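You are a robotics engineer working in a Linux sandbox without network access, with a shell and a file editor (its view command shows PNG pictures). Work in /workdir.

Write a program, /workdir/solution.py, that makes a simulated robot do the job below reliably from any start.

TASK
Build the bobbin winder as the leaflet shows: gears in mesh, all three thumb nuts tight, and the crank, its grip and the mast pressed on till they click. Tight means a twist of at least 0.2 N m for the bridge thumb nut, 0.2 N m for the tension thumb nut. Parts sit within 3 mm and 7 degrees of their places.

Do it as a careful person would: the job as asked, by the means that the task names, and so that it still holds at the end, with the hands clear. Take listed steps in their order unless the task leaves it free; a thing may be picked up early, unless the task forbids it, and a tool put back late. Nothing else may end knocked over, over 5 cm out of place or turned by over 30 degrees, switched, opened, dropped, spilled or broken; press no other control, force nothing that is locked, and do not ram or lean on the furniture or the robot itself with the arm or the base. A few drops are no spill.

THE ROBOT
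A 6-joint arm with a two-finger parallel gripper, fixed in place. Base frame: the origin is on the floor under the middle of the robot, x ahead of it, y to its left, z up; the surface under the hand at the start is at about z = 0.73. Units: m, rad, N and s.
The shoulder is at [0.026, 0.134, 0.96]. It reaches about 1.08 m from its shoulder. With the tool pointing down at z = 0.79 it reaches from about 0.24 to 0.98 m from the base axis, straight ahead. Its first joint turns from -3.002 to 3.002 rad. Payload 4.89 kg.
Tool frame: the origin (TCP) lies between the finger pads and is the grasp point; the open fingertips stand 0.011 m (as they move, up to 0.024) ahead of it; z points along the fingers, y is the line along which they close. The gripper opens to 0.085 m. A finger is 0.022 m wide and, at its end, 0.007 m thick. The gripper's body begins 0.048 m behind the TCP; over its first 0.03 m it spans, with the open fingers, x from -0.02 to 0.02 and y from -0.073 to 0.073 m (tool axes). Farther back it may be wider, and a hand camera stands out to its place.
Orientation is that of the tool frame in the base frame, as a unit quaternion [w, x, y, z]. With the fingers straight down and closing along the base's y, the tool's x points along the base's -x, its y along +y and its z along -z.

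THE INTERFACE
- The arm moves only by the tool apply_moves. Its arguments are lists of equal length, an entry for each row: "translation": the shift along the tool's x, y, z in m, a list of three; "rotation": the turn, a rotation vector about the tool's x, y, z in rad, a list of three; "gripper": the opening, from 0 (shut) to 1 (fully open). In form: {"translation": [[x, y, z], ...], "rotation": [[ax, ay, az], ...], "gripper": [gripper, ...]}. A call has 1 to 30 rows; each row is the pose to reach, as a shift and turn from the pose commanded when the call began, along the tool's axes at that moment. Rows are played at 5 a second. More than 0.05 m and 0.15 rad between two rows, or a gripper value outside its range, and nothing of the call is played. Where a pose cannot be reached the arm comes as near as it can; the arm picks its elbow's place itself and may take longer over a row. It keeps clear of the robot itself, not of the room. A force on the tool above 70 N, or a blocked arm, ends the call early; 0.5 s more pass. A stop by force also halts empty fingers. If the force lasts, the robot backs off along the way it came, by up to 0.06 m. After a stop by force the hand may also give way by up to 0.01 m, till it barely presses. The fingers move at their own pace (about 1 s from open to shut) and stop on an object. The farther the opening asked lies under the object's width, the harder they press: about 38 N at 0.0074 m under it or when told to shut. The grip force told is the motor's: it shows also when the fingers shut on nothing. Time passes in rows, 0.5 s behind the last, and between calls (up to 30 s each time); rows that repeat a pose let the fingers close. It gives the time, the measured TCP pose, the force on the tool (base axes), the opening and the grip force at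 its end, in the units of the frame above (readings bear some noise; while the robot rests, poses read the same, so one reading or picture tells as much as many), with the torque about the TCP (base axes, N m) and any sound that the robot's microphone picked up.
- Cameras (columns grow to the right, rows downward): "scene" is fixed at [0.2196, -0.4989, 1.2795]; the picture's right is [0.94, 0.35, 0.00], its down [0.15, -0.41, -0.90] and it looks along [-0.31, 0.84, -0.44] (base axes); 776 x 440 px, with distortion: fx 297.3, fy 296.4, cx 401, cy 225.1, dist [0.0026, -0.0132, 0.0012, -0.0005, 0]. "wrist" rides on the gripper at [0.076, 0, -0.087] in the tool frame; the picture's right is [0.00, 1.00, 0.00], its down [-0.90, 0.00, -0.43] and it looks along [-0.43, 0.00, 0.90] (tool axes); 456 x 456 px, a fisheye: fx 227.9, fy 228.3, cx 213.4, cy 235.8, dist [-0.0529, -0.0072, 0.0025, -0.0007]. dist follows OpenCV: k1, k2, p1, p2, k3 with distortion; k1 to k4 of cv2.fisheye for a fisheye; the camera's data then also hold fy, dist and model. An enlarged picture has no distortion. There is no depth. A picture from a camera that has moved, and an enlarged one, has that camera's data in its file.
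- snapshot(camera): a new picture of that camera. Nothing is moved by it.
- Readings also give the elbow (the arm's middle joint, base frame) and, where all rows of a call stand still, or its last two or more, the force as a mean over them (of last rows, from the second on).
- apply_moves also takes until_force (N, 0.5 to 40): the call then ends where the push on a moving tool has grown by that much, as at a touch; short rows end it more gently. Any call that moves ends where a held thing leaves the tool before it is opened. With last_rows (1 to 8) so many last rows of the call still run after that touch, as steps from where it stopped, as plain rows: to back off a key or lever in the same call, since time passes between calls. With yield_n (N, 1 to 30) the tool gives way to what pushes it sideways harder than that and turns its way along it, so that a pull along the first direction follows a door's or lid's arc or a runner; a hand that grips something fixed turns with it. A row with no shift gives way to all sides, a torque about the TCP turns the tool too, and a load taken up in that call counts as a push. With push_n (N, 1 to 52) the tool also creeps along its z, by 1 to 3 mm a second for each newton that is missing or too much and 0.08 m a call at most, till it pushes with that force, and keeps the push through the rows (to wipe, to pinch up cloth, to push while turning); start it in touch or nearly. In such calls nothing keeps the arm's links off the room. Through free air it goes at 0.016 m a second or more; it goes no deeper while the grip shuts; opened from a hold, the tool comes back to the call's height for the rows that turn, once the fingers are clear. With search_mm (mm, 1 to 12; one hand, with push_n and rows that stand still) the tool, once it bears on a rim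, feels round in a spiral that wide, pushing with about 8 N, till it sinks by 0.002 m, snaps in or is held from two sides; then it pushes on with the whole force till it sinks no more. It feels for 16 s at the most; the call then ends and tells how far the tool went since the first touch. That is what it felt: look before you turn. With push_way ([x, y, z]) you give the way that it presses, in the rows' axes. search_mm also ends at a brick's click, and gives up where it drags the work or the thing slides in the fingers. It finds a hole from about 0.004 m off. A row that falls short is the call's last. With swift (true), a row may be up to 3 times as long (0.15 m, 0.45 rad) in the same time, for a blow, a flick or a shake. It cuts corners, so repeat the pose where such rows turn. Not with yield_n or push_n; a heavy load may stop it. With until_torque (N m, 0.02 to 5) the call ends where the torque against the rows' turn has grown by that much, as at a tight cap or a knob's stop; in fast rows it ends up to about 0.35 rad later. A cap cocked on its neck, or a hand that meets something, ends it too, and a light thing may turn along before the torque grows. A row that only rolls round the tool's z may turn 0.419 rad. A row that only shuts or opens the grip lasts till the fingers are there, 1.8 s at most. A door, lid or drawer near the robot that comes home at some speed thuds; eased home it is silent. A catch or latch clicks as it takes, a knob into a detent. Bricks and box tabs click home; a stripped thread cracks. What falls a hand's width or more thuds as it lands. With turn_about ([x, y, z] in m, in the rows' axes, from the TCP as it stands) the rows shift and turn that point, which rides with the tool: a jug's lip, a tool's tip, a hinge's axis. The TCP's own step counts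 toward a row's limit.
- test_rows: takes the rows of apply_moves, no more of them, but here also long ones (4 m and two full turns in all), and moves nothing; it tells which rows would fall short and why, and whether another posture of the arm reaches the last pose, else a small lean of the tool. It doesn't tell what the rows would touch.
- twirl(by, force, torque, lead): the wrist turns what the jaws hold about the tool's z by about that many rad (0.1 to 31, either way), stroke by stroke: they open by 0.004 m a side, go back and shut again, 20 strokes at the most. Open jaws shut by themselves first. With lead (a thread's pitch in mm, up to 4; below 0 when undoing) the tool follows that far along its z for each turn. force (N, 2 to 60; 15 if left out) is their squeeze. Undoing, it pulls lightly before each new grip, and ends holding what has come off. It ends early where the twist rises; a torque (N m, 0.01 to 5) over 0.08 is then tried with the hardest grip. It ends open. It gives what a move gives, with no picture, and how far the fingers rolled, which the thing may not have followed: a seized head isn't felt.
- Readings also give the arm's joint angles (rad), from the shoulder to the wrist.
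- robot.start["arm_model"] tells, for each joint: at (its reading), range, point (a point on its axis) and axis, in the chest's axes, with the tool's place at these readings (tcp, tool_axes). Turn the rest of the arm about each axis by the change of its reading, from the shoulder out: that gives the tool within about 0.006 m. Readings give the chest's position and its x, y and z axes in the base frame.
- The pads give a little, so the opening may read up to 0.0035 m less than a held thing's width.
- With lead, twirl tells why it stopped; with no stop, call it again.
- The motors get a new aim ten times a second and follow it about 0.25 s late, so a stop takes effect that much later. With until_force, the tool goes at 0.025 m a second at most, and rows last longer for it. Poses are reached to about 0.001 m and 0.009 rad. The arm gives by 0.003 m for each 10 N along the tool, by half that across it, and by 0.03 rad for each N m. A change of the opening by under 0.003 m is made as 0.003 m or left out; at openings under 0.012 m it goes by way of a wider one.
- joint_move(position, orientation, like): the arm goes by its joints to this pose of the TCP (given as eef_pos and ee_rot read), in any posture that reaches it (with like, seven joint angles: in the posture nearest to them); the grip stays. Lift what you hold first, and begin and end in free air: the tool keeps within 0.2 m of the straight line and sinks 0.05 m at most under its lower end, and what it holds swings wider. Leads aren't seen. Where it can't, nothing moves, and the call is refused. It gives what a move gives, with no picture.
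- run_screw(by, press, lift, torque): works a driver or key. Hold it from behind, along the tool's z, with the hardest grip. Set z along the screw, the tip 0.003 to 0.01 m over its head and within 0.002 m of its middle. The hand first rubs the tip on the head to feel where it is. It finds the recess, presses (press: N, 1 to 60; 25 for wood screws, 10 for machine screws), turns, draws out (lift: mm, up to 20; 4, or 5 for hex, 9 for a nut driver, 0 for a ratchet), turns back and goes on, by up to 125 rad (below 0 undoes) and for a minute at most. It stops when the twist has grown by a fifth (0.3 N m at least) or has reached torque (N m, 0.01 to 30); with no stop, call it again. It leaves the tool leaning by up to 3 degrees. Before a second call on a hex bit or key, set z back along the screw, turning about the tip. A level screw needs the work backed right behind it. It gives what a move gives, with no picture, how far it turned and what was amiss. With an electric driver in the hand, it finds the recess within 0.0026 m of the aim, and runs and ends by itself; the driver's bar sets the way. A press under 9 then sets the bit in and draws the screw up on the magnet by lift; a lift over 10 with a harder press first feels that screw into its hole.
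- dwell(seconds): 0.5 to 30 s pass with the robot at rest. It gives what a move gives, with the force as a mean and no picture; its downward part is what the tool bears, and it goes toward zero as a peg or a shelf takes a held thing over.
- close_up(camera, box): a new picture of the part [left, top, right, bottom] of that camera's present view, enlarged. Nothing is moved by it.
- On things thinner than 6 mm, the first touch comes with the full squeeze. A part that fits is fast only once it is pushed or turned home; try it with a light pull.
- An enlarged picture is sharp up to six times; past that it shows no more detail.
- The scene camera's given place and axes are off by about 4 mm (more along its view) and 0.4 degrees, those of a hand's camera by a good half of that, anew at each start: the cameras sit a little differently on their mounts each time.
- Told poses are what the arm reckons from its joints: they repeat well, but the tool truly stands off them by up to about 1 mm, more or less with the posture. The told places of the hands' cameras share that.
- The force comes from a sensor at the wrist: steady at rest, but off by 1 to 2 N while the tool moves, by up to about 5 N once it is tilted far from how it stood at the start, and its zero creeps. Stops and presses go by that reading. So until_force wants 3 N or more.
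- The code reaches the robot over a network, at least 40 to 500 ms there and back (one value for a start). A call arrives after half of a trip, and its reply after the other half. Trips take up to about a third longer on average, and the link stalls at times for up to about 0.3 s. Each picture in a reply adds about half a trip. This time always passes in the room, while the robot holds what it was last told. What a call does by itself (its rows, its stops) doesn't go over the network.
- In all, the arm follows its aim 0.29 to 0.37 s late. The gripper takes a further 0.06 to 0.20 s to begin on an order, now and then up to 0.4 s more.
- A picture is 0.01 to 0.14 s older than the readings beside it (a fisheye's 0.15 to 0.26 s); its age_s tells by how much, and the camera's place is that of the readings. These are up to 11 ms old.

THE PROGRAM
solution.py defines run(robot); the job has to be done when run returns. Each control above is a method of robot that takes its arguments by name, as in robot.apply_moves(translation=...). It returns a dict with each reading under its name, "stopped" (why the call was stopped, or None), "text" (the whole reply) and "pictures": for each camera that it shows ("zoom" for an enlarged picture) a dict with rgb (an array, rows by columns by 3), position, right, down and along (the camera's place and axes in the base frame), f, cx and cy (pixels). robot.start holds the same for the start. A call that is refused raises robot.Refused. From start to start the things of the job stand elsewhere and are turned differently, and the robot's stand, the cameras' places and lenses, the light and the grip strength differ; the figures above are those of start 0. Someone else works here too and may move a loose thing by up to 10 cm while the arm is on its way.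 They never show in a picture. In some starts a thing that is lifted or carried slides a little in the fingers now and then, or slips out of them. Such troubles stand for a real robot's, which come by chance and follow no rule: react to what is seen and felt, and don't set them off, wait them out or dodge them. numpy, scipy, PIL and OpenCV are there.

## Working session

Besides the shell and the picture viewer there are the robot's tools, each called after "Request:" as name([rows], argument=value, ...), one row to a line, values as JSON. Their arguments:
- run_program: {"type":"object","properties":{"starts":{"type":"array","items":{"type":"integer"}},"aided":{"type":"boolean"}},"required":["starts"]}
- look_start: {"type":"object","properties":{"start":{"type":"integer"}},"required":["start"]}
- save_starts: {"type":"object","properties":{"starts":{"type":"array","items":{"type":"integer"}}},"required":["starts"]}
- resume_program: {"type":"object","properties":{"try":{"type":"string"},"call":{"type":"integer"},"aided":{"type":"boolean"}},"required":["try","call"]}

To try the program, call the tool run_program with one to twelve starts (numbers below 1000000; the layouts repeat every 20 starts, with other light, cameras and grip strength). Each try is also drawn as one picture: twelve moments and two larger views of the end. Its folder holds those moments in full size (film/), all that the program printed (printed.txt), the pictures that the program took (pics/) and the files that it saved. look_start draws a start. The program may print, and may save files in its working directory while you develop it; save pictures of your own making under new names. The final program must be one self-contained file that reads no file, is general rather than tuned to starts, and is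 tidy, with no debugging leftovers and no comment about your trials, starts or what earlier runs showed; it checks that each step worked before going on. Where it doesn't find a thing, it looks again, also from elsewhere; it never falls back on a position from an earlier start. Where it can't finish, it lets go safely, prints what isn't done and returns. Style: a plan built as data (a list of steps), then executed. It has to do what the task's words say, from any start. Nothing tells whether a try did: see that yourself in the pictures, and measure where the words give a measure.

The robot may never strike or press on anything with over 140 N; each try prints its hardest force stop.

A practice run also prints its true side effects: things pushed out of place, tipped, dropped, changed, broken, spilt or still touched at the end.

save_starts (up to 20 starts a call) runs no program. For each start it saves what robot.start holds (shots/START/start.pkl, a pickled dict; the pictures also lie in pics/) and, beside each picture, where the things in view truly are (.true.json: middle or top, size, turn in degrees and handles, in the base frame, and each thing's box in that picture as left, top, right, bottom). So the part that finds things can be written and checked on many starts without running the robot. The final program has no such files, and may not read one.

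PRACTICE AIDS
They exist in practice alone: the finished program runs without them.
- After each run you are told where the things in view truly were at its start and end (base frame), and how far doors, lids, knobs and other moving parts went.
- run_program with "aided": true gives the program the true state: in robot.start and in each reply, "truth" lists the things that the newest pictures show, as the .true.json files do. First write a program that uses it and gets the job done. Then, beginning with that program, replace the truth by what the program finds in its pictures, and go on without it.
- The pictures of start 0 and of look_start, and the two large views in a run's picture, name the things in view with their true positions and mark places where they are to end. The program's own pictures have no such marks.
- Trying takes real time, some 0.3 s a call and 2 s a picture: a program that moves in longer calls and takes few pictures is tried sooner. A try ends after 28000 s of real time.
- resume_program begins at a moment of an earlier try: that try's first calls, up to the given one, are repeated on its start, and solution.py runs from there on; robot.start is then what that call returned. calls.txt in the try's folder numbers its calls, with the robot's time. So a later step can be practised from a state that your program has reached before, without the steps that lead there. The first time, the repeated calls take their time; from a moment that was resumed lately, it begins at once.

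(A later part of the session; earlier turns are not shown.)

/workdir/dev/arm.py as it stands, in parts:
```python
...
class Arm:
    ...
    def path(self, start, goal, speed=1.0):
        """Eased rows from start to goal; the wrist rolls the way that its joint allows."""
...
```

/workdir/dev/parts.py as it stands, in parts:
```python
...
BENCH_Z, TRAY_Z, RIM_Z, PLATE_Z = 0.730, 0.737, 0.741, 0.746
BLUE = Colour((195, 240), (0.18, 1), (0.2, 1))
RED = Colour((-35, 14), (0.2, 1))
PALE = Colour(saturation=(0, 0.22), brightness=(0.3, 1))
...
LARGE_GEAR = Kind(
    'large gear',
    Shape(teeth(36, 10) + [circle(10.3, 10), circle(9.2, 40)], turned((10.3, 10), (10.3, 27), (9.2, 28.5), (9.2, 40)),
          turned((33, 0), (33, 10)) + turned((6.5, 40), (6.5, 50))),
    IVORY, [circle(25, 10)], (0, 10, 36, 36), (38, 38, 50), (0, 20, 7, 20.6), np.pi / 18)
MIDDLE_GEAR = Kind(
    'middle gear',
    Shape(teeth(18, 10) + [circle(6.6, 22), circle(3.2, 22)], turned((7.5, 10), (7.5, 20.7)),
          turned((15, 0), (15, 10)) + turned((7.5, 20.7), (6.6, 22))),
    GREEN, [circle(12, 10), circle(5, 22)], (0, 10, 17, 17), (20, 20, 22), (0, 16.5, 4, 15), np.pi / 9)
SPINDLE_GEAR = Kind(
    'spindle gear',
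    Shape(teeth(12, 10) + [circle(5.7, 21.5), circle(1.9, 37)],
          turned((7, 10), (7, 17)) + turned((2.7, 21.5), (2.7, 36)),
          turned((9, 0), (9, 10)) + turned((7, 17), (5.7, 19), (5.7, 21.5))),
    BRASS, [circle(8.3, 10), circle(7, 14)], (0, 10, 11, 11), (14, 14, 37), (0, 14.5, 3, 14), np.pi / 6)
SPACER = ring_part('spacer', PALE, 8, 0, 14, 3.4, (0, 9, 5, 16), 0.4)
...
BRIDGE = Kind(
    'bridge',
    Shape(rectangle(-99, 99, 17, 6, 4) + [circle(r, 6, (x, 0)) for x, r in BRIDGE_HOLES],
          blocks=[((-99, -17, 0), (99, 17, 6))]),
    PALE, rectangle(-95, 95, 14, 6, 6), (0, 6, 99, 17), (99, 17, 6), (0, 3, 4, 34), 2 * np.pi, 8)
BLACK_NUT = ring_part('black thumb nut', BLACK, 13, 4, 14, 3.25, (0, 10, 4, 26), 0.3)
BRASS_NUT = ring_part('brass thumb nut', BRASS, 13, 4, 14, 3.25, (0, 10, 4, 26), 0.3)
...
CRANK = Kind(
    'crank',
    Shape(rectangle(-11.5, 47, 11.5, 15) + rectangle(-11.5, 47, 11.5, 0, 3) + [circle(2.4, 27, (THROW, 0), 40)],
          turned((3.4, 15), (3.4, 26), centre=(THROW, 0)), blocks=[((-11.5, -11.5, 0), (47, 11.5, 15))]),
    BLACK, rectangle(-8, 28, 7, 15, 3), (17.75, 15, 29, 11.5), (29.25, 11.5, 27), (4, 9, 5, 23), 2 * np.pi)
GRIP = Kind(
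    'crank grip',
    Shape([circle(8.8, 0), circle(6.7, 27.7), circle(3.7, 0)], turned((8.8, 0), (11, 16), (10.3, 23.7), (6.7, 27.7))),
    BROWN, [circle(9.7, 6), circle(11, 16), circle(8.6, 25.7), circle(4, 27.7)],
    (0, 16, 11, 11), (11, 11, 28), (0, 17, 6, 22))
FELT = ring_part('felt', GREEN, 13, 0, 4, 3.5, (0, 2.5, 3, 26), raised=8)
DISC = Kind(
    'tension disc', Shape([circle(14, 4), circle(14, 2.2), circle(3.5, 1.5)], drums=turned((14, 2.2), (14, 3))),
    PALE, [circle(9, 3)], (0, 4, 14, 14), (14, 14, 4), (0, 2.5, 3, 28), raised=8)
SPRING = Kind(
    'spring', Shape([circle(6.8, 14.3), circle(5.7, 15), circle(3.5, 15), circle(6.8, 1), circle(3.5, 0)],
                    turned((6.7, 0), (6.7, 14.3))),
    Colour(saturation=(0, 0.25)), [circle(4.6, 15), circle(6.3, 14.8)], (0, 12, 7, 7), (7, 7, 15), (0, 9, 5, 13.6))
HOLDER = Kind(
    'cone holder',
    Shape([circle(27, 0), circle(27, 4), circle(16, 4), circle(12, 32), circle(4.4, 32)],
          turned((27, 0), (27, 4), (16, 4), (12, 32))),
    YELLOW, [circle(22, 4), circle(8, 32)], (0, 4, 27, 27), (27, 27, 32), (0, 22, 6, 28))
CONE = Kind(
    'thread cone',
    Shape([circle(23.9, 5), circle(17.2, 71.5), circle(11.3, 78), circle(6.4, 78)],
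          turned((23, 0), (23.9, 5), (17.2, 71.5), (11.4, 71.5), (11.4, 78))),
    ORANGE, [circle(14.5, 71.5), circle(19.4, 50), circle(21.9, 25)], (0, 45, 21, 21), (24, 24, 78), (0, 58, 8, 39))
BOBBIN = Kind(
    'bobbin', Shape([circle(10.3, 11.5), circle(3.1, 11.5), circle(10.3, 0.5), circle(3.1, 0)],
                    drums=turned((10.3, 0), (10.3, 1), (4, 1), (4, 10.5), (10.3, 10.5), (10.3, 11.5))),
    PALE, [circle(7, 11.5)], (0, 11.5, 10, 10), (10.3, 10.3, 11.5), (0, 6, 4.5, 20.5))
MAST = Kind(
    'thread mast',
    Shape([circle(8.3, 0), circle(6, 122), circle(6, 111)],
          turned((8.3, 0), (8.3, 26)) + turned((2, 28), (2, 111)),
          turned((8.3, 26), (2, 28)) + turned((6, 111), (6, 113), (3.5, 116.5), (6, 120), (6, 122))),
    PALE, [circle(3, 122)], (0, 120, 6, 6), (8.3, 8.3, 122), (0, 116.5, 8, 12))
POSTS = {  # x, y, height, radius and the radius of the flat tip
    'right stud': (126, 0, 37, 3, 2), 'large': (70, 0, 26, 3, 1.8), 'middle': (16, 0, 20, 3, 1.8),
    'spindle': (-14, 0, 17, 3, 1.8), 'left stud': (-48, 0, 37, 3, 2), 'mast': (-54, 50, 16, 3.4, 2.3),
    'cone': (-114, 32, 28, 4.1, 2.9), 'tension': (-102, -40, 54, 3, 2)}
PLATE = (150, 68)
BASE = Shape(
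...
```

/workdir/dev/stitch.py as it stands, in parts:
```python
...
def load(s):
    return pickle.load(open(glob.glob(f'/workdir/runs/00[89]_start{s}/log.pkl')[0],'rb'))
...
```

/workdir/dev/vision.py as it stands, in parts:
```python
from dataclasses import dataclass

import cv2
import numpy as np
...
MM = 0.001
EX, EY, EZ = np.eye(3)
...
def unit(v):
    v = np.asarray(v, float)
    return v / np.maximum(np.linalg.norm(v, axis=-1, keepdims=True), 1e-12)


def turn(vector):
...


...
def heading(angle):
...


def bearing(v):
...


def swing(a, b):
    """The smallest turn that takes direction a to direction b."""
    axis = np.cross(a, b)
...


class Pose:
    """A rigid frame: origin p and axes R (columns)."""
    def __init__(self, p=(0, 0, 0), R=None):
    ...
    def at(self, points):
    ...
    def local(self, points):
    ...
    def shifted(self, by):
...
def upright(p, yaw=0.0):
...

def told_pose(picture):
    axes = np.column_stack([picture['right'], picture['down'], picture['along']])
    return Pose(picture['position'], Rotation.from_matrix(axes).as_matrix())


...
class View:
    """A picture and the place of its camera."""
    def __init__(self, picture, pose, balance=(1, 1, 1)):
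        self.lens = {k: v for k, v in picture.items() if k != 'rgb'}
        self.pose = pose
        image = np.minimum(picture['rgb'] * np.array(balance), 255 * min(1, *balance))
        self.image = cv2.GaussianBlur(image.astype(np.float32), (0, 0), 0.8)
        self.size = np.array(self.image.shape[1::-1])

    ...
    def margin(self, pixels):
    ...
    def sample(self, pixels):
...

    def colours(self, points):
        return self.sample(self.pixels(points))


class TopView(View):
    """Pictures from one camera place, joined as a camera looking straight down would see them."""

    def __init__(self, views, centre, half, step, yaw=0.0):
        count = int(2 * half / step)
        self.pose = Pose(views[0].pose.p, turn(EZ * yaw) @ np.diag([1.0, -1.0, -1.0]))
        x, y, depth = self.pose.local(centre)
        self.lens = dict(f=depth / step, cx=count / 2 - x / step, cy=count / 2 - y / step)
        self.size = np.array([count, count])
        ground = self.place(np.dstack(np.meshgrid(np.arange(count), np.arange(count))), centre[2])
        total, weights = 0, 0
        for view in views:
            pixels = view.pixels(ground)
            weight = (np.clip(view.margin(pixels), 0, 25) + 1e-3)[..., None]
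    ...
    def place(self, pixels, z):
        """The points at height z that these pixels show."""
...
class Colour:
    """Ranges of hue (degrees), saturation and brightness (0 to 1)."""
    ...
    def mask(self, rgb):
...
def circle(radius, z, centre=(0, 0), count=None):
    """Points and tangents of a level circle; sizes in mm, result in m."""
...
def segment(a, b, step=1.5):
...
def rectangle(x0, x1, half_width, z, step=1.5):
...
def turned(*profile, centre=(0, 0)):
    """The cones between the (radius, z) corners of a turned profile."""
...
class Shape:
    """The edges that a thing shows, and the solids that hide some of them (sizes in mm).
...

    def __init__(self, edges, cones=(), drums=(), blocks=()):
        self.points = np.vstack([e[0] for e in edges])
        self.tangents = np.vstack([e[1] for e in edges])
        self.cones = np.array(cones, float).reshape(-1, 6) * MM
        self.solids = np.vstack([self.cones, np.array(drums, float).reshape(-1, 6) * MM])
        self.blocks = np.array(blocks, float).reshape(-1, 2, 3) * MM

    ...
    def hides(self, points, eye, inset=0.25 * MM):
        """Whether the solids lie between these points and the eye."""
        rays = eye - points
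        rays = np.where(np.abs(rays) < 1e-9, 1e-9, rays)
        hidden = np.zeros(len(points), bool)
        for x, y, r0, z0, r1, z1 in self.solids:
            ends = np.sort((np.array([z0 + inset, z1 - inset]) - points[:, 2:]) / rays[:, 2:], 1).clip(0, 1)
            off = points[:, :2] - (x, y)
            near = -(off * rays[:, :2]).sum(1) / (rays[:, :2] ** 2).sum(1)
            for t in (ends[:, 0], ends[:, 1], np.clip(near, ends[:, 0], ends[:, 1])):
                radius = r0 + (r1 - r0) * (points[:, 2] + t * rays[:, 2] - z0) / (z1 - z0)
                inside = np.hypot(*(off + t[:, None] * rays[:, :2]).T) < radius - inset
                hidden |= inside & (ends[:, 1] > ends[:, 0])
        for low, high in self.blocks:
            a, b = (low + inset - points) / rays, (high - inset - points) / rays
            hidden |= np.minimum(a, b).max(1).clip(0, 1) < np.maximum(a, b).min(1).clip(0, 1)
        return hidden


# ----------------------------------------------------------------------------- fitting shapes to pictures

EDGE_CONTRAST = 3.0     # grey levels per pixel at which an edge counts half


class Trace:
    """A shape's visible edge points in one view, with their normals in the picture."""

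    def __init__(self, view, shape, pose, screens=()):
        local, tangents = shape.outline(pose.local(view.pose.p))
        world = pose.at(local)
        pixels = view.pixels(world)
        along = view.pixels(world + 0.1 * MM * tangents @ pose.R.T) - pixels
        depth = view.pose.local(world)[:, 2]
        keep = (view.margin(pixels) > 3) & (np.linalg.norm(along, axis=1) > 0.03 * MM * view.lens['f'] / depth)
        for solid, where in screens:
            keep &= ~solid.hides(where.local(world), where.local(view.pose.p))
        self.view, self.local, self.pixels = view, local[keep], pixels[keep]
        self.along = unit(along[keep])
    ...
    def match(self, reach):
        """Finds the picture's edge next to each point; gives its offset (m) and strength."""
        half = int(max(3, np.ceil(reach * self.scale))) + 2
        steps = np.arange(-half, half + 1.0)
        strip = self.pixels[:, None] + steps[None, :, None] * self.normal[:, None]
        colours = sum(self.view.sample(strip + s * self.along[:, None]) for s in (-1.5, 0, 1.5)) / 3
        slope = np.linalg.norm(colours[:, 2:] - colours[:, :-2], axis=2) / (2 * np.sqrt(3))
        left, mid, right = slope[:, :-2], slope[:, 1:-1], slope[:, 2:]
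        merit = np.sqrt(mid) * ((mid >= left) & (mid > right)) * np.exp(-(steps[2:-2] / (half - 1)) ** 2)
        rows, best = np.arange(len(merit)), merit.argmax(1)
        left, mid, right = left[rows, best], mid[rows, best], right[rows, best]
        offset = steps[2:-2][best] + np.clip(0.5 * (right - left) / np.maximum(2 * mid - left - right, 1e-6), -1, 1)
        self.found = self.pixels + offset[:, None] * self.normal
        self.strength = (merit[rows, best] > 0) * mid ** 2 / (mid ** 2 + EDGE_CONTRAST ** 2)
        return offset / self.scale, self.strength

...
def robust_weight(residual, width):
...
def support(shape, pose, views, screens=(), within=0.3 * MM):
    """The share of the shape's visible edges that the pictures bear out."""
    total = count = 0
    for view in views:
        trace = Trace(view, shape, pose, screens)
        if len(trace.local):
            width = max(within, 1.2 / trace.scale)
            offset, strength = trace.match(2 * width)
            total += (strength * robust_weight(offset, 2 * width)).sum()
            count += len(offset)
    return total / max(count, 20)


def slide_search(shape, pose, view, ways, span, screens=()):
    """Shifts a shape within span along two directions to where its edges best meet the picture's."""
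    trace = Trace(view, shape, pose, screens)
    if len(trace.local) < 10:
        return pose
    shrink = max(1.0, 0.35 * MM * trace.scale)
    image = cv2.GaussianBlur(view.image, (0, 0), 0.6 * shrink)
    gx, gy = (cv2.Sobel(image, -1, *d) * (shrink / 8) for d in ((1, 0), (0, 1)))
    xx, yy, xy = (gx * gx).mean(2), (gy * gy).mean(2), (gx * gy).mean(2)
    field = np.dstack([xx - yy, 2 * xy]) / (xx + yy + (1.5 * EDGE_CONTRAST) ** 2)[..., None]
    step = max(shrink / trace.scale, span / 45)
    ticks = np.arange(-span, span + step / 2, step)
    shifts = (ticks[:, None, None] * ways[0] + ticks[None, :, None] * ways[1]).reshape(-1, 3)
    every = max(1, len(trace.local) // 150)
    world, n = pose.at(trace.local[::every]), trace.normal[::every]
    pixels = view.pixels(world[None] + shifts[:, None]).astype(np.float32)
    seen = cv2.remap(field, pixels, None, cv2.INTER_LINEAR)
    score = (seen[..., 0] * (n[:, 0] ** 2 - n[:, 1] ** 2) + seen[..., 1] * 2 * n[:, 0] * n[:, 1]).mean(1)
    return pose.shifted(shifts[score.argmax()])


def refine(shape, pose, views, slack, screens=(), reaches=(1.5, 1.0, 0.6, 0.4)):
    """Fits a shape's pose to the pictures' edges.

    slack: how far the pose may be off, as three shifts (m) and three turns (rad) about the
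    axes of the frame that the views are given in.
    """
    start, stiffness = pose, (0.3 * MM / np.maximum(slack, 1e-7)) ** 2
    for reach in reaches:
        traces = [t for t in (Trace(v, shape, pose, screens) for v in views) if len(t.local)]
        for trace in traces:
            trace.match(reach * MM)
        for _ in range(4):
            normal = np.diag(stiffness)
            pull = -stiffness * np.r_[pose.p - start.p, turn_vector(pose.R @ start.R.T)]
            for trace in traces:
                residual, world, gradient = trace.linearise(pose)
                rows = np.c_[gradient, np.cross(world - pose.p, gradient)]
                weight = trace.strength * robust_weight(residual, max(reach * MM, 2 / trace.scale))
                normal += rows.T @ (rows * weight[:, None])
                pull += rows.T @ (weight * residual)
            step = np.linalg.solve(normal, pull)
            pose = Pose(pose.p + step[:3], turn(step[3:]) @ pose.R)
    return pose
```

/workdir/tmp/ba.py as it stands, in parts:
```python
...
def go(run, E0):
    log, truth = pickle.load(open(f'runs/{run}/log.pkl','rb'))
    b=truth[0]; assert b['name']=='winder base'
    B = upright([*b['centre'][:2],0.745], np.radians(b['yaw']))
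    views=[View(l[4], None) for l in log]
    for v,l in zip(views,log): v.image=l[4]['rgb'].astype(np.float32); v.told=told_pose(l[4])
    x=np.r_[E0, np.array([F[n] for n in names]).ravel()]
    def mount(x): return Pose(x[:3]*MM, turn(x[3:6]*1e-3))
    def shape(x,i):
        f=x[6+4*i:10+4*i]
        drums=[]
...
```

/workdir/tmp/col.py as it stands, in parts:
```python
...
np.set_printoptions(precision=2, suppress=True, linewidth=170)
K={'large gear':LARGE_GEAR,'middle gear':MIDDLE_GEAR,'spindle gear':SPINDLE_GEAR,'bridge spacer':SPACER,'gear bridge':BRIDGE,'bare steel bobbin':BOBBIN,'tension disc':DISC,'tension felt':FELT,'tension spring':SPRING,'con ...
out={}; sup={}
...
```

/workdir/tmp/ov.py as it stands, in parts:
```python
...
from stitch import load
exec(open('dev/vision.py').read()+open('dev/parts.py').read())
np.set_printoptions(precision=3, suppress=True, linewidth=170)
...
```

View /workdir/tmp/a.png

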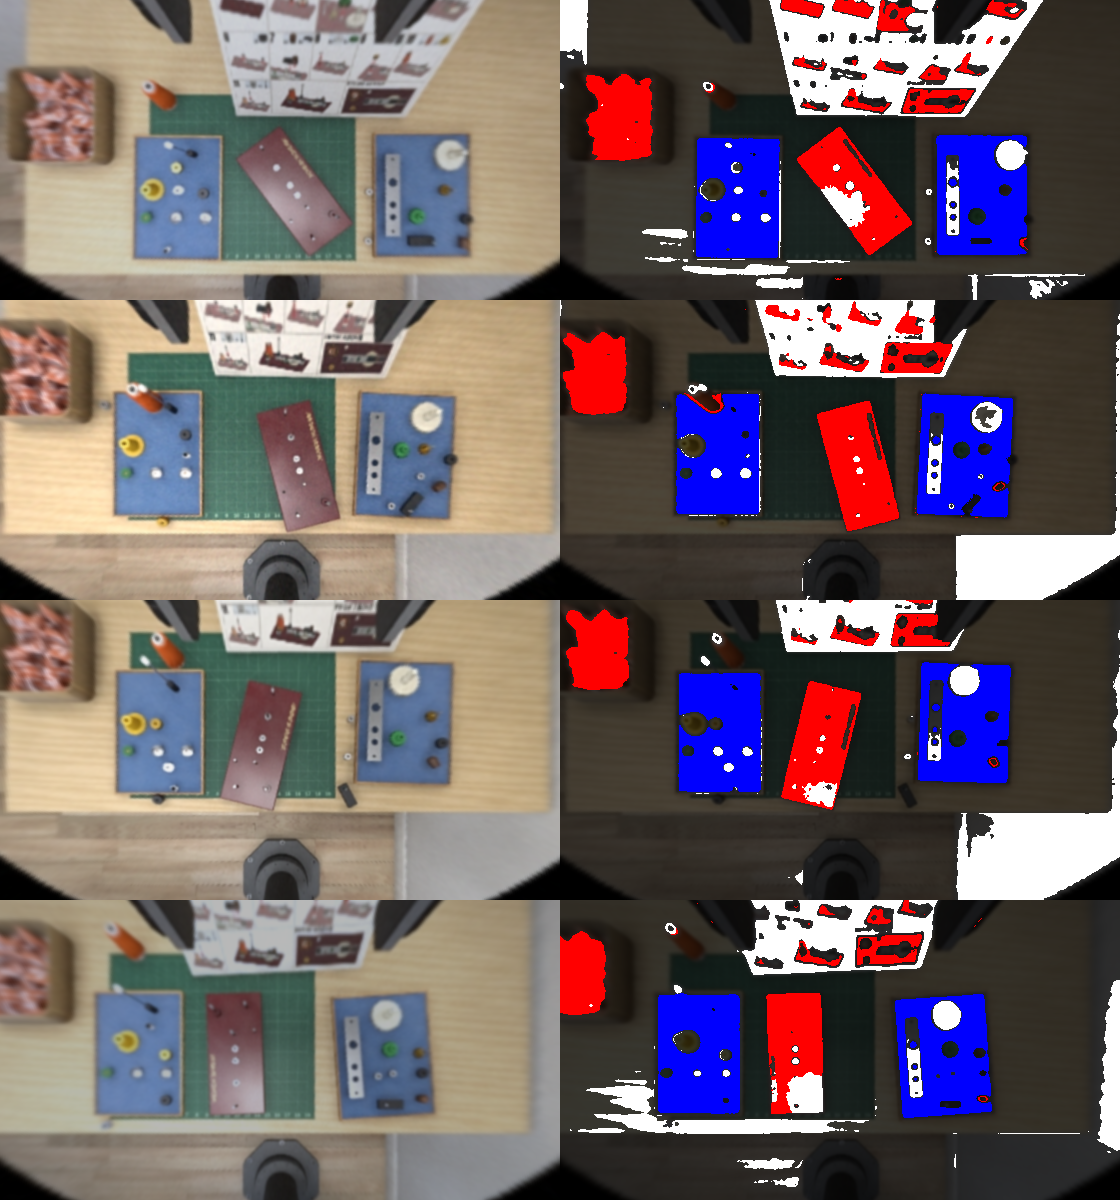

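```bash
cd /workdir; python3 - <<'E'
s=open('dev/vision.py').read()
s=s.replace("from dataclasses import dataclass\n","from dataclasses import dataclass\nfrom functools import cached_property\n")
a=s.index("def slide_search"); b=s.index("def refine")
s=s[:a]+'''def slide_search(shape, pose, view, ways, span, screens=()):
    """Shifts a shape along the ways, within span, to where its edges best meet the picture's.

    Gives how well they meet there, and the pose.
    """
    trace = Trace(view, shape, pose, screens)
    if len(trace.local) < 10:
        return 0.0, pose
    step = max(0.35 * MM, 1 / trace.scale, span / 40)
    ticks = np.arange(-span, span + step / 2, step)
    shifts = np.stack(np.meshgrid(*[ticks] * len(ways)), -1).reshape(-1, len(ways)) @ np.array(ways)
    every = max(1, len(trace.local) // 110)
    world, n = pose.at(trace.local[::every]), trace.normal[::every]
    pixels = view.pixels(world[None] + shifts[:, None]).astype(np.float32)
    seen = cv2.remap(view.grain(step * trace.scale), pixels, None, cv2.INTER_LINEAR)
    score = (seen[..., 0] * (n[:, 0] ** 2 - n[:, 1] ** 2) + seen[..., 1] * 2 * n[:, 0] * n[:, 1]).mean(1)
    return score.max(), pose.shifted(shifts[score.argmax()])


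'''+s[b:]
s=s.replace('''    def colours(self, points):
        return self.sample(self.pixels(points))
''','''    def colours(self, points):
        return self.sample(self.pixels(points))

    @cached_property
    def grains(self):
        return {}

    def grain(self, pixels):
        """The edges' directions, as doubled angles, at a coarseness of so many pixels."""
        pixels = max(1, round(pixels))
        if pixels not in self.grains:
            image = cv2.GaussianBlur(self.image, (0, 0), 0.6 * pixels)
            gx, gy = (cv2.Sobel(image, -1, *way) * (pixels / 8) for way in ((1, 0), (0, 1)))
            xx, yy, xy = (gx * gx).mean(2), (gy * gy).mean(2), (gx * gy).mean(2)
            self.grains[pixels] = np.dstack([xx - yy, 2 * xy]) / (xx + yy + (1.5 * EDGE_CONTRAST) ** 2)[..., None]
        return self.grains[pixels]
''')
s=s.replace("EDGE_CONTRAST = 3.0     # grey levels per pixel at which an edge counts half\n\n\n","")
s=s.replace("def told_pose(picture):","EDGE_CONTRAST = 3.0     # grey levels per pixel at which an edge counts half\n\n\ndef told_pose(picture):")
s=s.replace('''    def __init__(self, edges, cones=(), drums=(), blocks=()):
        self.points = np.vstack([e[0] for e in edges])
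        self.tangents = np.vstack([e[1] for e in edges])
''','''    def __init__(self, edges=(), cones=(), drums=(), blocks=()):
        self.points, self.tangents = (np.vstack([np.zeros((0, 3))] + [e[i] for e in edges]) for i in (0, 1))
''')
s=s.replace('''        return hidden

''','''        return hidden

    def distance(self, points):
        """How far these points are from the solids; below 0 inside."""
        gaps = [np.abs(points - (low + high) / 2) - (high - low) / 2 for low, high in self.blocks]
        for x, y, r0, z0, r1, z1 in self.solids:
            outside = np.hypot(points[:, 0] - x, points[:, 1] - y) - np.interp(points[:, 2], (z0, z1), (r0, r1))
            gaps.append(np.c_[outside, np.abs(points[:, 2] - (z0 + z1) / 2) - (z1 - z0) / 2])
        return np.min([np.linalg.norm(g.clip(0), axis=1) + g.max(1).clip(None, 0) for g in gaps], 0)

    @cached_property
    def hull(self):
        """Points along the rims and edges of the solids."""
        lines = [circle(r, z, (x, y), int(np.clip(r * 1.5, 8, 40)))
                 for x, y, r0, z0, r1, z1 in self.solids / MM for r, z in ((r0, z0), (r1, z1))]
        for (x0, y0, z0), (x1, y1, z1) in self.blocks / MM:
            corners = [(x0, y0), (x1, y0), (x1, y1), (x0, y1)]
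            lines += [segment((*corners[i - 1], z), (*corners[i], z), 4) for i in range(4) for z in (z0, z1)]
        return np.vstack([line[0] for line in lines])

''',1)
open('dev/vision.py','w').write(s)
s=open('dev/parts.py').read()
s=s.replace("turned((33, 0), (33, 10))","turned((38, 0), (38, 10))").replace("turned((15, 0), (15, 10))","turned((20, 0), (20, 10))").replace("turned((9, 0), (9, 10))","turned((14, 0), (14, 10))")
a=s.index("PLATE = (150")
s=s[:a]+'''POST_BODIES = ([(x, y, radius, 0, radius, height - 0.5) for x, y, height, radius, _ in POSTS.values()]
               + turned((10, 0), (10, 10), centre=POSTS['tension'][:2]))
POST_MARKS = ([circle(tip, height, (x, y), 36) for x, y, height, _, tip in POSTS.values()]
              + [circle(7.7, 0.5, POSTS[name][:2]) for name in ('large', 'middle', 'spindle')])
POST_SET = Shape(POST_MARKS, drums=[(*body[:5], body[5] - 0.8) for body in POST_BODIES])
BASE = Shape(rectangle(-150.5, 150, 67.4, -1, 3) + POST_MARKS, drums=POST_BODIES,
             blocks=[((-150, -67, -16), (150, 67, -1))])
'''
s=s.replace("RED = Colour((-35, 14), (0.2, 1))","RED = Colour((-40, 14), (0.1, 1), (0.1, 1))\nPAPER = Colour(saturation=(0, 0.13), brightness=(0.55, 1))\nTRAY_RGB = (94, 120, 163)")
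open('dev/parts.py','w').write(s)
E
cat > dev/find.py <<'E'


# ----------------------------------------------------------------------------- finding parts

@dataclass(eq=False)
class Part:
    kind: Kind
    pose: Pose
    score: float = 0.0

    @property
    def middle(self):
        return self.pose.at([self.kind.blot[0] * MM, 0, self.kind.size[2] * MM / 2])

    @property
    def radius(self):
        half_length, half_width, height = self.kind.size
        return MM * np.hypot(np.hypot(half_length, half_width * (half_length != half_width)), height / 2)

    @property
    def body(self):
        return self.kind.shape, self.pose


def patches(mask, least=50):
    """The outlines of a mask's patches, the largest first."""
    outlines = cv2.findContours(mask.astype(np.uint8), cv2.RETR_EXTERNAL, cv2.CHAIN_APPROX_NONE)[0]
    return sorted((o for o in outlines if cv2.contourArea(o) >= least), key=cv2.contourArea, reverse=True)


def opened(mask, size):
    return cv2.morphologyEx(mask.astype(np.uint8), cv2.MORPH_OPEN, np.ones((size, size), np.uint8))


def box_round(top, outline, z):
    """The smallest level rectangle round an outline: its frame, x along it, and its half sizes."""
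    a, b, c, _ = top.place(cv2.boxPoints(cv2.minAreaRect(outline)), z)
    long, short = sorted((b - a, c - b), key=np.linalg.norm, reverse=True)
    return upright((a + c) / 2, bearing(long)), np.linalg.norm([long, short], axis=1) / 2


def blots(top, mask, half_length, half_width, z, count):
    """Pixels and yaws at which a patch of this size (m) stands out most from what is round it."""
    scale = top.lens['f'] / (top.pose.p[2] - z)
    shrink = max(1.0, scale * half_width / 6)
    small = cv2.resize(mask.astype(np.float32), None, fx=1 / shrink, fy=1 / shrink, interpolation=cv2.INTER_AREA)
    band = max(4 * MM, 0.4 * half_width)
    reach = int((np.hypot(half_length, half_width) + band) * scale / shrink) + 1
    x, y = np.meshgrid(*[np.arange(-reach, reach + 1) * shrink / scale] * 2)
    angles = [0.0] if half_length == half_width else np.arange(0, np.pi, 4 * MM / half_length)
    responses = []
    for a in angles:
        outside = np.hypot(x, y) - half_width if len(angles) == 1 else np.maximum(
            np.abs(x * np.cos(a) + y * np.sin(a)) - half_length, np.abs(y * np.cos(a) - x * np.sin(a)) - half_width)
        inner, outer = outside <= 0, (outside > 0) & (outside <= band)
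        responses.append(cv2.filter2D(small, -1, inner / inner.sum() - outer / outer.sum()))
    best, which, found = np.max(responses, 0), np.argmax(responses, 0), []
    while len(found) < count and best.max() > 0.12:
        row, column = np.unravel_index(best.argmax(), best.shape)
        found.append(((np.array([column, row]) + 0.5) * shrink - 0.5, top.pose.yaw - angles[which[row, column]]))
        cv2.circle(best, (int(column), int(row)), int((half_width + band) * scale / shrink), 0.0, -1)
    return found


def side_rests(kind):
    """The ways in which a turned part lies on its side: axes, and its frame's height over the floor."""
    r0, z0, r1, z1 = kind.shape.solids[:, 2:].T
    corners = np.c_[np.r_[r0, r1, -r0, -r1], np.r_[z0, z1, z0, z1]]
    hull = cv2.convexHull(corners.astype(np.float32))[:, 0].astype(float)
    for a, b in zip(hull, np.roll(hull, -1, 0)):
        normal = unit([b[1] - a[1], 0, a[0] - b[0]])
        if normal[0] > 0.3 and abs(b[1] - a[1]) > 0.25 * kind.size[2] * MM:
            yield swing(normal, -EZ), normal[0] * a[0] + normal[2] * a[1]


def attitudes(kind, yaw, toppled):
    """The ways in which a part may stand, or else lean or lie: axes, and its frame's height over the floor."""
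    if kind.period > np.pi:
        return [(turn(EZ * (yaw + a)), 0.0) for a in (0, np.pi)] * (not toppled)
    if not toppled:
        return [(turn(EZ * a), 0.0) for a in np.arange(4 if kind.period else 1) * kind.period / 4]
    leaning = [(turn(heading(a) * 0.45), 0.3 * kind.size[0] * MM) for a in np.arange(8) * np.pi / 4]
    steps = int(np.clip(kind.size[2], 24, 72))
    return leaning + [(turn(EZ * a) @ axes, lift) for axes, lift in side_rests(kind)
                      for a in np.arange(steps) * 2 * np.pi / steps]


def likeness(kind, pose, views, screens=()):
    """How well the pictures bear out a part at this pose, by its edges and its colour: 0 to 1."""
    points, hits = np.vstack([line[0] for line in kind.skin]), []
    for view in views:
        world = pose.at(points[~kind.shape.hides(points, pose.local(view.pose.p))])
        for shape, where in screens:
            world = world[~shape.hides(where.local(world), where.local(view.pose.p))]
        world = world[view.margin(view.pixels(world)) > 0]
        hits += list(kind.colour.mask(view.colours(world))) if len(world) else []
    share = np.mean(hits) if hits else 0.5
    return support(kind.shape, pose, views, screens) * min(1.0, 0.25 + share)


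def sightings(kind, top, floor, toppled=False, count=4, screens=()):
    """Where a top view may show a part of this kind; floor gives the height under a point, or None."""
    x, z, half_length, half_width = np.array(kind.blot) * MM
    if toppled:
        z = min(z, half_width)
        half_length = half_width = min(half_width, max(kind.size[2] * MM / 2, 0.7 * half_width))
    found = []
    for pixel, yaw in blots(top, kind.colour.mask(top.image), half_length, half_width, TRAY_Z + z, 3 * count):
        spot = top.place(pixel, TRAY_Z + z)
        level = floor(spot)
        if level is None or any(s.hides(where.local([spot]), where.local(top.pose.p))[0] for s, where in screens):
            continue
        level += kind.raised * MM * (level == TRAY_Z and not toppled)
        tries = []
        for axes, lift in attitudes(kind, yaw, toppled):
            offset = axes @ (x, 0, kind.blot[1] * MM)
            pose = Pose(top.place(pixel, level + lift + offset[2]) - offset, axes)
            tries.append(slide_search(kind.shape, pose, top, (EX, EY), 5 * MM + 0.3 * half_width))
        fits = []
        for _, pose in sorted(tries, key=lambda t: -t[0])[:3 if toppled else 2]:
            lean = 0.1 if toppled else 0.01
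            pose = refine(kind.shape, pose, [top], np.array([0.003, 0.003, 0.001, lean, lean, 0.1]),
                          reaches=(3, 1.5, 0.8, 0.5))
            fits.append(Part(kind, pose, likeness(kind, pose, [top], screens) * (0.85 if toppled else 1)))
        found += sorted(fits, key=lambda part: -part.score)[:1]
        if len(found) == count:
            break
    return sorted(found, key=lambda part: -part.score)
E
cat > tmp/fd.py <<'E'
import sys,time; sys.path.insert(0,'dev')
from stitch import load
exec(open('dev/vision.py').read()+open('dev/parts.py').read()+open('dev/find.py').read())
np.set_printoptions(precision=2, suppress=True, linewidth=170)
K={'large gear':LARGE_GEAR,'gear bridge':BRIDGE,'cone holder':HOLDER,'small thread cone':CONE,'crank':CRANK,'middle gear':MIDDLE_GEAR,'spindle gear':SPINDLE_GEAR,'thread mast':MAST,'tension felt':FELT,'tension disc':DISC,'tension thumb nut':BRASS_NUT,'bridge thumb nut':BLACK_NUT,'crank grip':GRIP,'bare steel bobbin':BOBBIN,'bridge spacer':SPACER,'tension spring':SPRING}
N={k:2 if k in (SPACER,BLACK_NUT,DISC) else 1 for k in K.values()}
ims=[]
for s in map(int,sys.argv[1:]):
    t0=time.time()
    L=load(s); pic=L[0][2]; T=TopView([View(pic,told_pose(pic))],np.array([.45,.45,.735]),0.7,0.003,-np.pi/4)
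    bal=np.array(TRAY_RGB)/np.median(T.image[opened(BLUE.mask(T.image),5)>0],0)
    tops=[]; trays=[]
    for e in (L[1],L[3]):
        vs=[View(z,told_pose(z),bal) for z in e[4]]
        tops.append(TopView(vs,vs[0].pose.p*[1,1,0]+[0,0,.745],0.23,0.0006,-np.pi/4))
        trays.append(box_round(tops[-1],patches(opened(BLUE.mask(tops[-1].image),5))[0],TRAY_Z))
    truth=[t for e in L for t in e[3]]
    b=[t for t in truth if t['name']=='winder base'][0]; B=upright([*b['centre'][:2],PLATE_Z],np.radians(b['yaw']))
    def floor(p):
        if (np.abs(B.local(p)[:2])<(.15,.068)).all(): return None
        return TRAY_Z if any((np.abs(P.local(p)[:2])<h).all() for P,h in trays) else BENCH_Z
    got=[]; line=[]
    for name,k in K.items():
        scr=[p.body for p in got]
        c=sorted([p for T in tops for p in sightings(k,T,floor,screens=scr)],key=lambda p:-p.score)
        if len(c)<N[k] or c[N[k]-1].score<0.55:
            c=sorted(c+[p for T in tops for p in sightings(k,T,floor,True,screens=scr)],key=lambda p:-p.score)
        d=[]
        for p in c:
            if all(np.linalg.norm((p.middle-q.middle)[:2])>0.012 for q in d): d.append(p)
        got+=d[:N[k]]
        tr=[t for t in truth if t['name']==name]
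        errs=[min([np.linalg.norm(p.middle[:2]-t['centre'][:2]) for t in tr] or [0]) for p in d[:N[k]]]
        sc=[p.score for p in d]+[0]*3
        line.append(f"{k.name.split()[0][:4]}{k.name.split()[-1][:1]} {sc[N[k]-1]*100:.0f}/{sc[N[k]]*100:.0f}"+('!!' if max(errs or [1])>0.008 else '')+''.join(f'^{np.degrees(p.pose.tilt):.0f}' for p in d[:N[k]] if p.pose.tilt>0.1))
    print(s,' '.join(line),[ (h*2000).round().tolist() for _,h in trays],f'{time.time()-t0:.0f}s',flush=True)
    for T in tops:
        im=T.image.astype('u1').copy()
        for p in got:
            for q in Trace(T,*p.body).pixels: im[int(q[1]+.5),int(q[0]+.5)]=(255,0,255)
        cv2.imwrite(f'tmp/fd_{s}_{tops.index(T)}.png',im[...,::-1])
E
(python3 tmp/fd.py 0 1 2 3 4 5 6 7 8 9 > tmp/o1 2>&1 & python3 tmp/fd.py 10 11 12 13 14 15 16 17 18 > tmp/o2 2>&1; wait); cat tmp/o1 tmp/o2
```

```text
0 largg 85/16 bridb 90/50 coneh 46/20 threc 48/0 cranc 78/58 middg 84/7 sping 87/25 threm 79/42 feltf 40/0 tensd 71/44 brasn 95/24 blacn 62/33 crang 56/44^77 bobbb 92/37 spacs 46/43!!^82^73 spris 63/34 [[302.0, 231.0], [303.0, 211.0]] 12s
1 largg 80/27 bridb 96/45 coneh 88/13 threc 86/23 cranc 76/53 middg 94/17 sping 88/26 threm 80/38 feltf 62/0 tensd 76/55 brasn 70/55^26 blacn 68/37 crang 53/48^91 bobbb 95/55 spacs 66/59 spris 64/39 [[304.0, 233.0], [303.0, 212.0]] 9s
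2 largg 80/19 bridb 94/43 coneh 91/18 threc 58/21 cranc 75/70 middg 80/13 sping 61/22 threm 71/34 feltf 50/0^14 tensd 81/43 brasn 73/47 blacn 54/49!!^120^89 crang 43/41^84 bobbb 84/46 spacs 67/45 spris 81/34 [[299.0, 229.0], [299.0, 208.0]] 10s
3 largg 82/26 bridb 95/29 coneh 89/8 threc 82/18 cranc 71/46 middg 89/13 sping 86/24 threm 83/29 feltf 56/0 tensd 71/66 brasn 55/42^93 blacn 70/28 crang 57/44^93 bobbb 95/33 spacs 75/39 spris 57/49!!^103 [[302.0, 231.0], [303.0, 211.0]] 11s
4 largg 84/30 bridb 94/54 coneh 92/0 threc 85/14 cranc 80/64 middg 89/13 sping 88/23 threm 68/42 feltf 51/0 tensd 76/37 brasn 46/46^91 blacn 50/37 crang 61/43^92 bobbb 92/35 spacs 64/39 spris 50/43!!^22 [[300.0, 230.0], [299.0, 209.0]] 13s
5 largg 82/22 bridb 91/52 coneh 89/0 threc 85/20 cranc 66/61 middg 89/10 sping 75/21 threm 78/33 feltf 51/0 tensd 73/65 brasn 71/37 blacn 61/29 crang 58/49^87 bobbb 89/47 spacs 64/47 spris 50/47!!^113 [[300.0, 230.0], [299.0, 209.0]] 10s
6 largg 81/18 bridb 91/54 coneh 39/16 threc 85/0 cranc 79/60 middg 93/11 sping 87/28 threm 76/37 feltf 52/37^16 tensd 66/39 brasn 67/54^24 blacn 67/26 crang 55/46^89 bobbb 88/36 spacs 78/39 spris 66/39 [[301.0, 230.0], [301.0, 210.0]] 11s
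7 largg 81/18 bridb 90/68 coneh 89/0 threc 34/32!! cranc 79/56 middg 90/11 sping 86/24 threm 79/34 feltf 50/33^18 tensd 72/39 brasn 73/43^30 blacn 65/33 crang 49/41 bobbb 81/45 spacs 77/40 spris 80/39 [[300.0, 229.0], [299.0, 209.0]] 13s
8 largg 83/20 bridb 95/43 coneh 91/0 threc 78/26 cranc 53/44 middg 94/13 sping 86/24 threm 79/30 feltf 57/0 tensd 78/50 brasn 48/41^92 blacn 52/48!!^87^97 crang 56/49^24 bobbb 96/31 spacs 68/40 spris 52/42!!^118 [[302.0, 231.0], [302.0, 211.0]] 12s
9 largg 80/21 bridb 91/43 coneh 58/0 threc 53/32 cranc 81/61 middg 92/11 sping 87/24 threm 79/37 feltf 58/0 tensd 64/44 brasn 51/49^6 blacn 39/33!!^89 crang 57/42^77 bobbb 85/49 spacs 67/40 spris 49/45!! [[303.0, 232.0], [303.0, 211.0]] 15s
10 largg 79/22 bridb 86/49 coneh 29/10 threc 39/12 cranc 74/60 middg 85/7 sping 86/23 threm 79/35 feltf 52/0 tensd 61/53!!^28 brasn 48/40^88 blacn 61/38 crang 50/46^93 bobbb 47/42!! spacs 73/37 spris 89/45 [[301.0, 230.0], [300.0, 209.0]] 14s
11 largg 80/23 bridb 94/44 coneh 91/17 threc 65/18 cranc 70/54 middg 86/12 sping 77/14 threm 82/31 feltf 50/0^17 tensd 68/34 brasn 73/29 blacn 61/30 crang 53/45^101 bobbb 88/32 spacs 61/44 spris 87/44 [[301.0, 231.0], [301.0, 211.0]] 8s
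12 largg 85/13 bridb 96/45 coneh 93/18 threc 80/15 cranc 66/61 middg 93/12 sping 88/22 threm 74/23 feltf 56/0 tensd 67/56 brasn 72/30 blacn 67/40 crang 52/50 bobbb 93/52 spacs 64/40 spris 84/38 [[298.0, 228.0], [299.0, 208.0]] 7s
13 largg 83/15 bridb 89/49 coneh 92/4 threc 89/0 cranc 64/59 middg 78/12 sping 78/25 threm 79/43 feltf 51/50!!^87 tensd 66/65!! brasn 56/10 blacn 71/34 crang 44/41^96 bobbb 90/38 spacs 78/35 spris 61/36 [[300.0, 229.0], [300.0, 209.0]] 9s
14 largg 83/17 bridb 96/42 coneh 93/0 threc 69/19 cranc 82/61 middg 88/12 sping 82/22 threm 76/35 feltf 54/0 tensd 68/34 brasn 43/41 blacn 70/33 crang 47/41^70 bobbb 94/52 spacs 71/60!!^120^118 spris 69/36 [[301.0, 230.0], [301.0, 210.0]] 11s
15 largg 82/29 bridb 95/44 coneh 78/0 threc 86/22 cranc 48/46 middg 92/13 sping 85/21 threm 83/37 feltf 52/30 tensd 69/48 brasn 53/37^94 blacn 29/29!! crang 52/46^34 bobbb 95/51 spacs 65/39 spris 84/38 [[301.0, 230.0], [301.0, 210.0]] 13s
16 largg 83/15 bridb 92/45 coneh 89/18 threc 62/17 cranc 78/69 middg 92/11 sping 85/29 threm 64/20 feltf 55/0 tensd 56/36 brasn 78/27 blacn 62/43 crang 54/51 bobbb 84/48 spacs 65/39 spris 83/34 [[301.0, 231.0], [302.0, 211.0]] 7s
17 largg 75/28 bridb 91/49 coneh 63/0 threc 81/11 cranc 82/66 middg 89/11 sping 84/17 threm 73/23 feltf 52/0^36 tensd 54/42!! brasn 37/35 blacn 53/33 crang 55/48^105 bobbb 89/39 spacs 60/55 spris 65/38 [[296.0, 227.0], [296.0, 207.0]] 12s
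18 largg 83/17 bridb 79/43 coneh 78/19 threc 81/23 cranc 70/54 middg 73/10 sping 84/25 threm 79/32 feltf 50/46!!^23 tensd 74/56 brasn 78/27 blacn 60/31 crang 44/37^97 bobbb 91/47 spacs 66/58 spris 69/37 [[298.0, 229.0], [299.0, 208.0]] 9s
```

```bash
cd /workdir; python3 - <<'E'
s=open('dev/vision.py').read()
s=s.replace('''        image = np.minimum(picture['rgb'] * np.array(balance), 255 * min(1, *balance))
''','''        glare = np.clip((picture['rgb'].min(2, keepdims=True) - 225.0) / 25, 0, 1)
        image = np.minimum(picture['rgb'] * (glare + (1 - glare) * np.array(balance)), 255)
''')
s=s.replace('''        colours = sum(self.view.sample(strip + s * self.along[:, None]) for s in (-1.5, 0, 1.5)) / 3
        slope''','''        before, here, after = (self.view.sample(strip + s * self.along[:, None]) for s in (-1.5, 0, 1.5))
        colours = (before + here + after) / 3
        askew = np.linalg.norm(after - before, axis=2)[:, 2:-2] / (3 * np.sqrt(3))
        slope''')
s=s.replace('''        merit = np.sqrt(mid) * ((mid >= left) & (mid > right)) * np.exp(-(steps[2:-2] / (half - 1)) ** 2)
''','''        strength = ((mid >= left) & (mid > right)) * mid ** 2 / (mid ** 2 + (2 * askew) ** 2 + EDGE_CONTRAST ** 2)
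        merit = strength * mid ** 0.3 * np.exp(-(steps[2:-2] / (half - 1)) ** 2)
''')
s=s.replace("self.strength = (merit[rows, best] > 0) * mid ** 2 / (mid ** 2 + EDGE_CONTRAST ** 2)","self.strength = strength[rows, best]")
s=s.replace("width = max(within, 1.2 / trace.scale)","width = max(within, 0.9 / trace.scale)")
open('dev/vision.py','w').write(s)
E
cat > tmp/edg.py <<'E'
import sys; sys.path.insert(0,'dev')
from stitch import load
exec(open('dev/vision.py').read()+open('dev/parts.py').read()+open('dev/find.py').read())
np.set_printoptions(precision=2, suppress=True, linewidth=170)
K={'bridge spacer':SPACER,'bare steel bobbin':BOBBIN,'tension disc':DISC,'tension felt':FELT,'tension spring':SPRING,'cone holder':HOLDER,'small thread cone':CONE,'bridge thumb nut':BLACK_NUT}
out={}; col={}
for s in range(19):
    L=load(s); pic=L[0][2]; T=TopView([View(pic,told_pose(pic))],np.array([.45,.45,.735]),0.7,0.003,-np.pi/4)
    bal=np.array(TRAY_RGB)/np.median(T.image[opened(BLUE.mask(T.image),5)>0],0)
    for e in (L[1],L[3]):
        vs=[View(z,told_pose(z),bal) for z in e[4]]; c=vs[0].pose.p*[1,1,0]+[0,0,.745]
        T=TopView(vs,c,0.22,0.0006,np.pi/4)
        for t in e[3]:
            k=K.get(t['name'])
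            if k is None or t['tilt']>5: continue
            P=upright([*t['centre'][:2],t['foot_top_z'][0]],0)
            if np.abs(T.pose.local(P.p)[:2]).max()>0.18: continue
            _,Q=slide_search(k.shape,P,T,(EX,EY),0.008); Q=refine(k.shape,Q,[T],np.array([.003,.003,.001,1e-6,1e-6,1e-6]))
            tr=Trace(T,k.shape,Q); off,st=tr.match(.001); ok=st*robust_weight(off,.0011)
            r=np.hypot(*tr.local[:,:2].T)/MM; z=tr.local[:,2]/MM
            rad=unit(T.pixels(Q.at(tr.local*[1.01,1.01,1]))-tr.pixels); sg=np.sign((rad*tr.normal).sum(1))
            for a,b,o,f in zip(r.round(1),z.round(1),ok,off*sg/MM): out.setdefault(k.name,{}).setdefault((a,b),[]).append((o,f))
            pts=np.vstack([x[0] for x in k.skin]); pts=pts[~k.shape.hides(pts,Q.local(T.pose.p))]
            rgb=T.colours(Q.at(pts)); hsv=cv2.cvtColor(rgb/255,cv2.COLOR_RGB2HSV)[0] if rgb.ndim==3 else cv2.cvtColor(rgb[None]/255,cv2.COLOR_RGB2HSV)[0]
            col.setdefault(k.name,[]).append(np.r_[np.median(hsv.reshape(-1,3),0),k.colour.mask(rgb).mean()])
for n,d in out.items():
    v=np.array(col[n]); print(n,'colour',v.min(0),v.max(0))
    print('   ',' '.join(f'r{a}z{b}:n{len(v)} {np.mean([x[0] for x in v]):.2f} {np.median([x[1] for x in v]):+.2f}|' for (a,b),v in d.items() if len(v)>100))
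E
python3 tmp/edg.py
```

```text
spacer colour [16.08  0.    0.8   1.  ] [243.3   0.1   1.    1. ]
    r8.0z0.0:n1009 0.09 -0.16| r7.6z14.0:n1710 0.93 -0.03| r3.4z14.0:n912 0.88 +0.18|
black thumb nut colour [214.11   0.02   0.16   0.  ] [277.34   0.12   0.47   1.  ]
    r13.0z4.0:n1427 0.50 +0.08| r12.7z14.0:n2660 0.61 +0.04| r3.2z14.0:n840 0.75 -0.23|
bobbin colour [157.65   0.     0.59   1.  ] [340.55   0.12   1.     1.  ]
    r10.3z11.5:n1098 0.88 +0.05| r3.1z11.5:n432 0.84 -0.28| r10.3z0.5:n597 0.79 -0.03|
tension disc colour [190.75   0.     0.64   1.  ] [237.12   0.16   1.     1.  ]
    r14.0z4.0:n3192 0.64 -0.06| r14.0z2.2:n3192 0.63 +0.09|
felt colour [129.09   0.44   0.43   1.  ] [136.76   0.47   0.6    1.  ]
    r13.0z0.0:n817 0.50 -0.40| r13.0z4.0:n1482 0.60 -0.13| r3.5z4.0:n456 0.19 -1.36|
spring colour [179.     0.06   0.34   0.73] [223.9    0.18   0.66   1.  ]
    r6.8z14.3:n720 0.59 +0.11| r5.7z15.0:n612 0.67 -0.20| r3.5z15.0:n432 0.80 -0.11| r6.8z1.0:n418 0.36 -0.32|
cone holder colour [44.08  0.41  0.7   0.07] [51.28  0.63  0.95  1.  ]
    r27.0z0.0:n846 0.85 +0.00| r27.0z4.0:n1710 0.97 +0.02| r16.0z4.0:n1467 0.74 +0.01| r12.0z32.0:n1368 0.86 -0.01| r4.4z32.0:n494 0.86 -0.23|
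thread cone colour [17.6   0.76  0.49  0.68] [19.09  0.81  0.68  0.84]
    r23.9z5.0:n674 0.71 +0.04| r17.2z71.5:n1011 0.74 -0.01| r11.3z78.0:n750 0.84 -0.15| r6.4z78.0:n434 0.96 +0.01|
```

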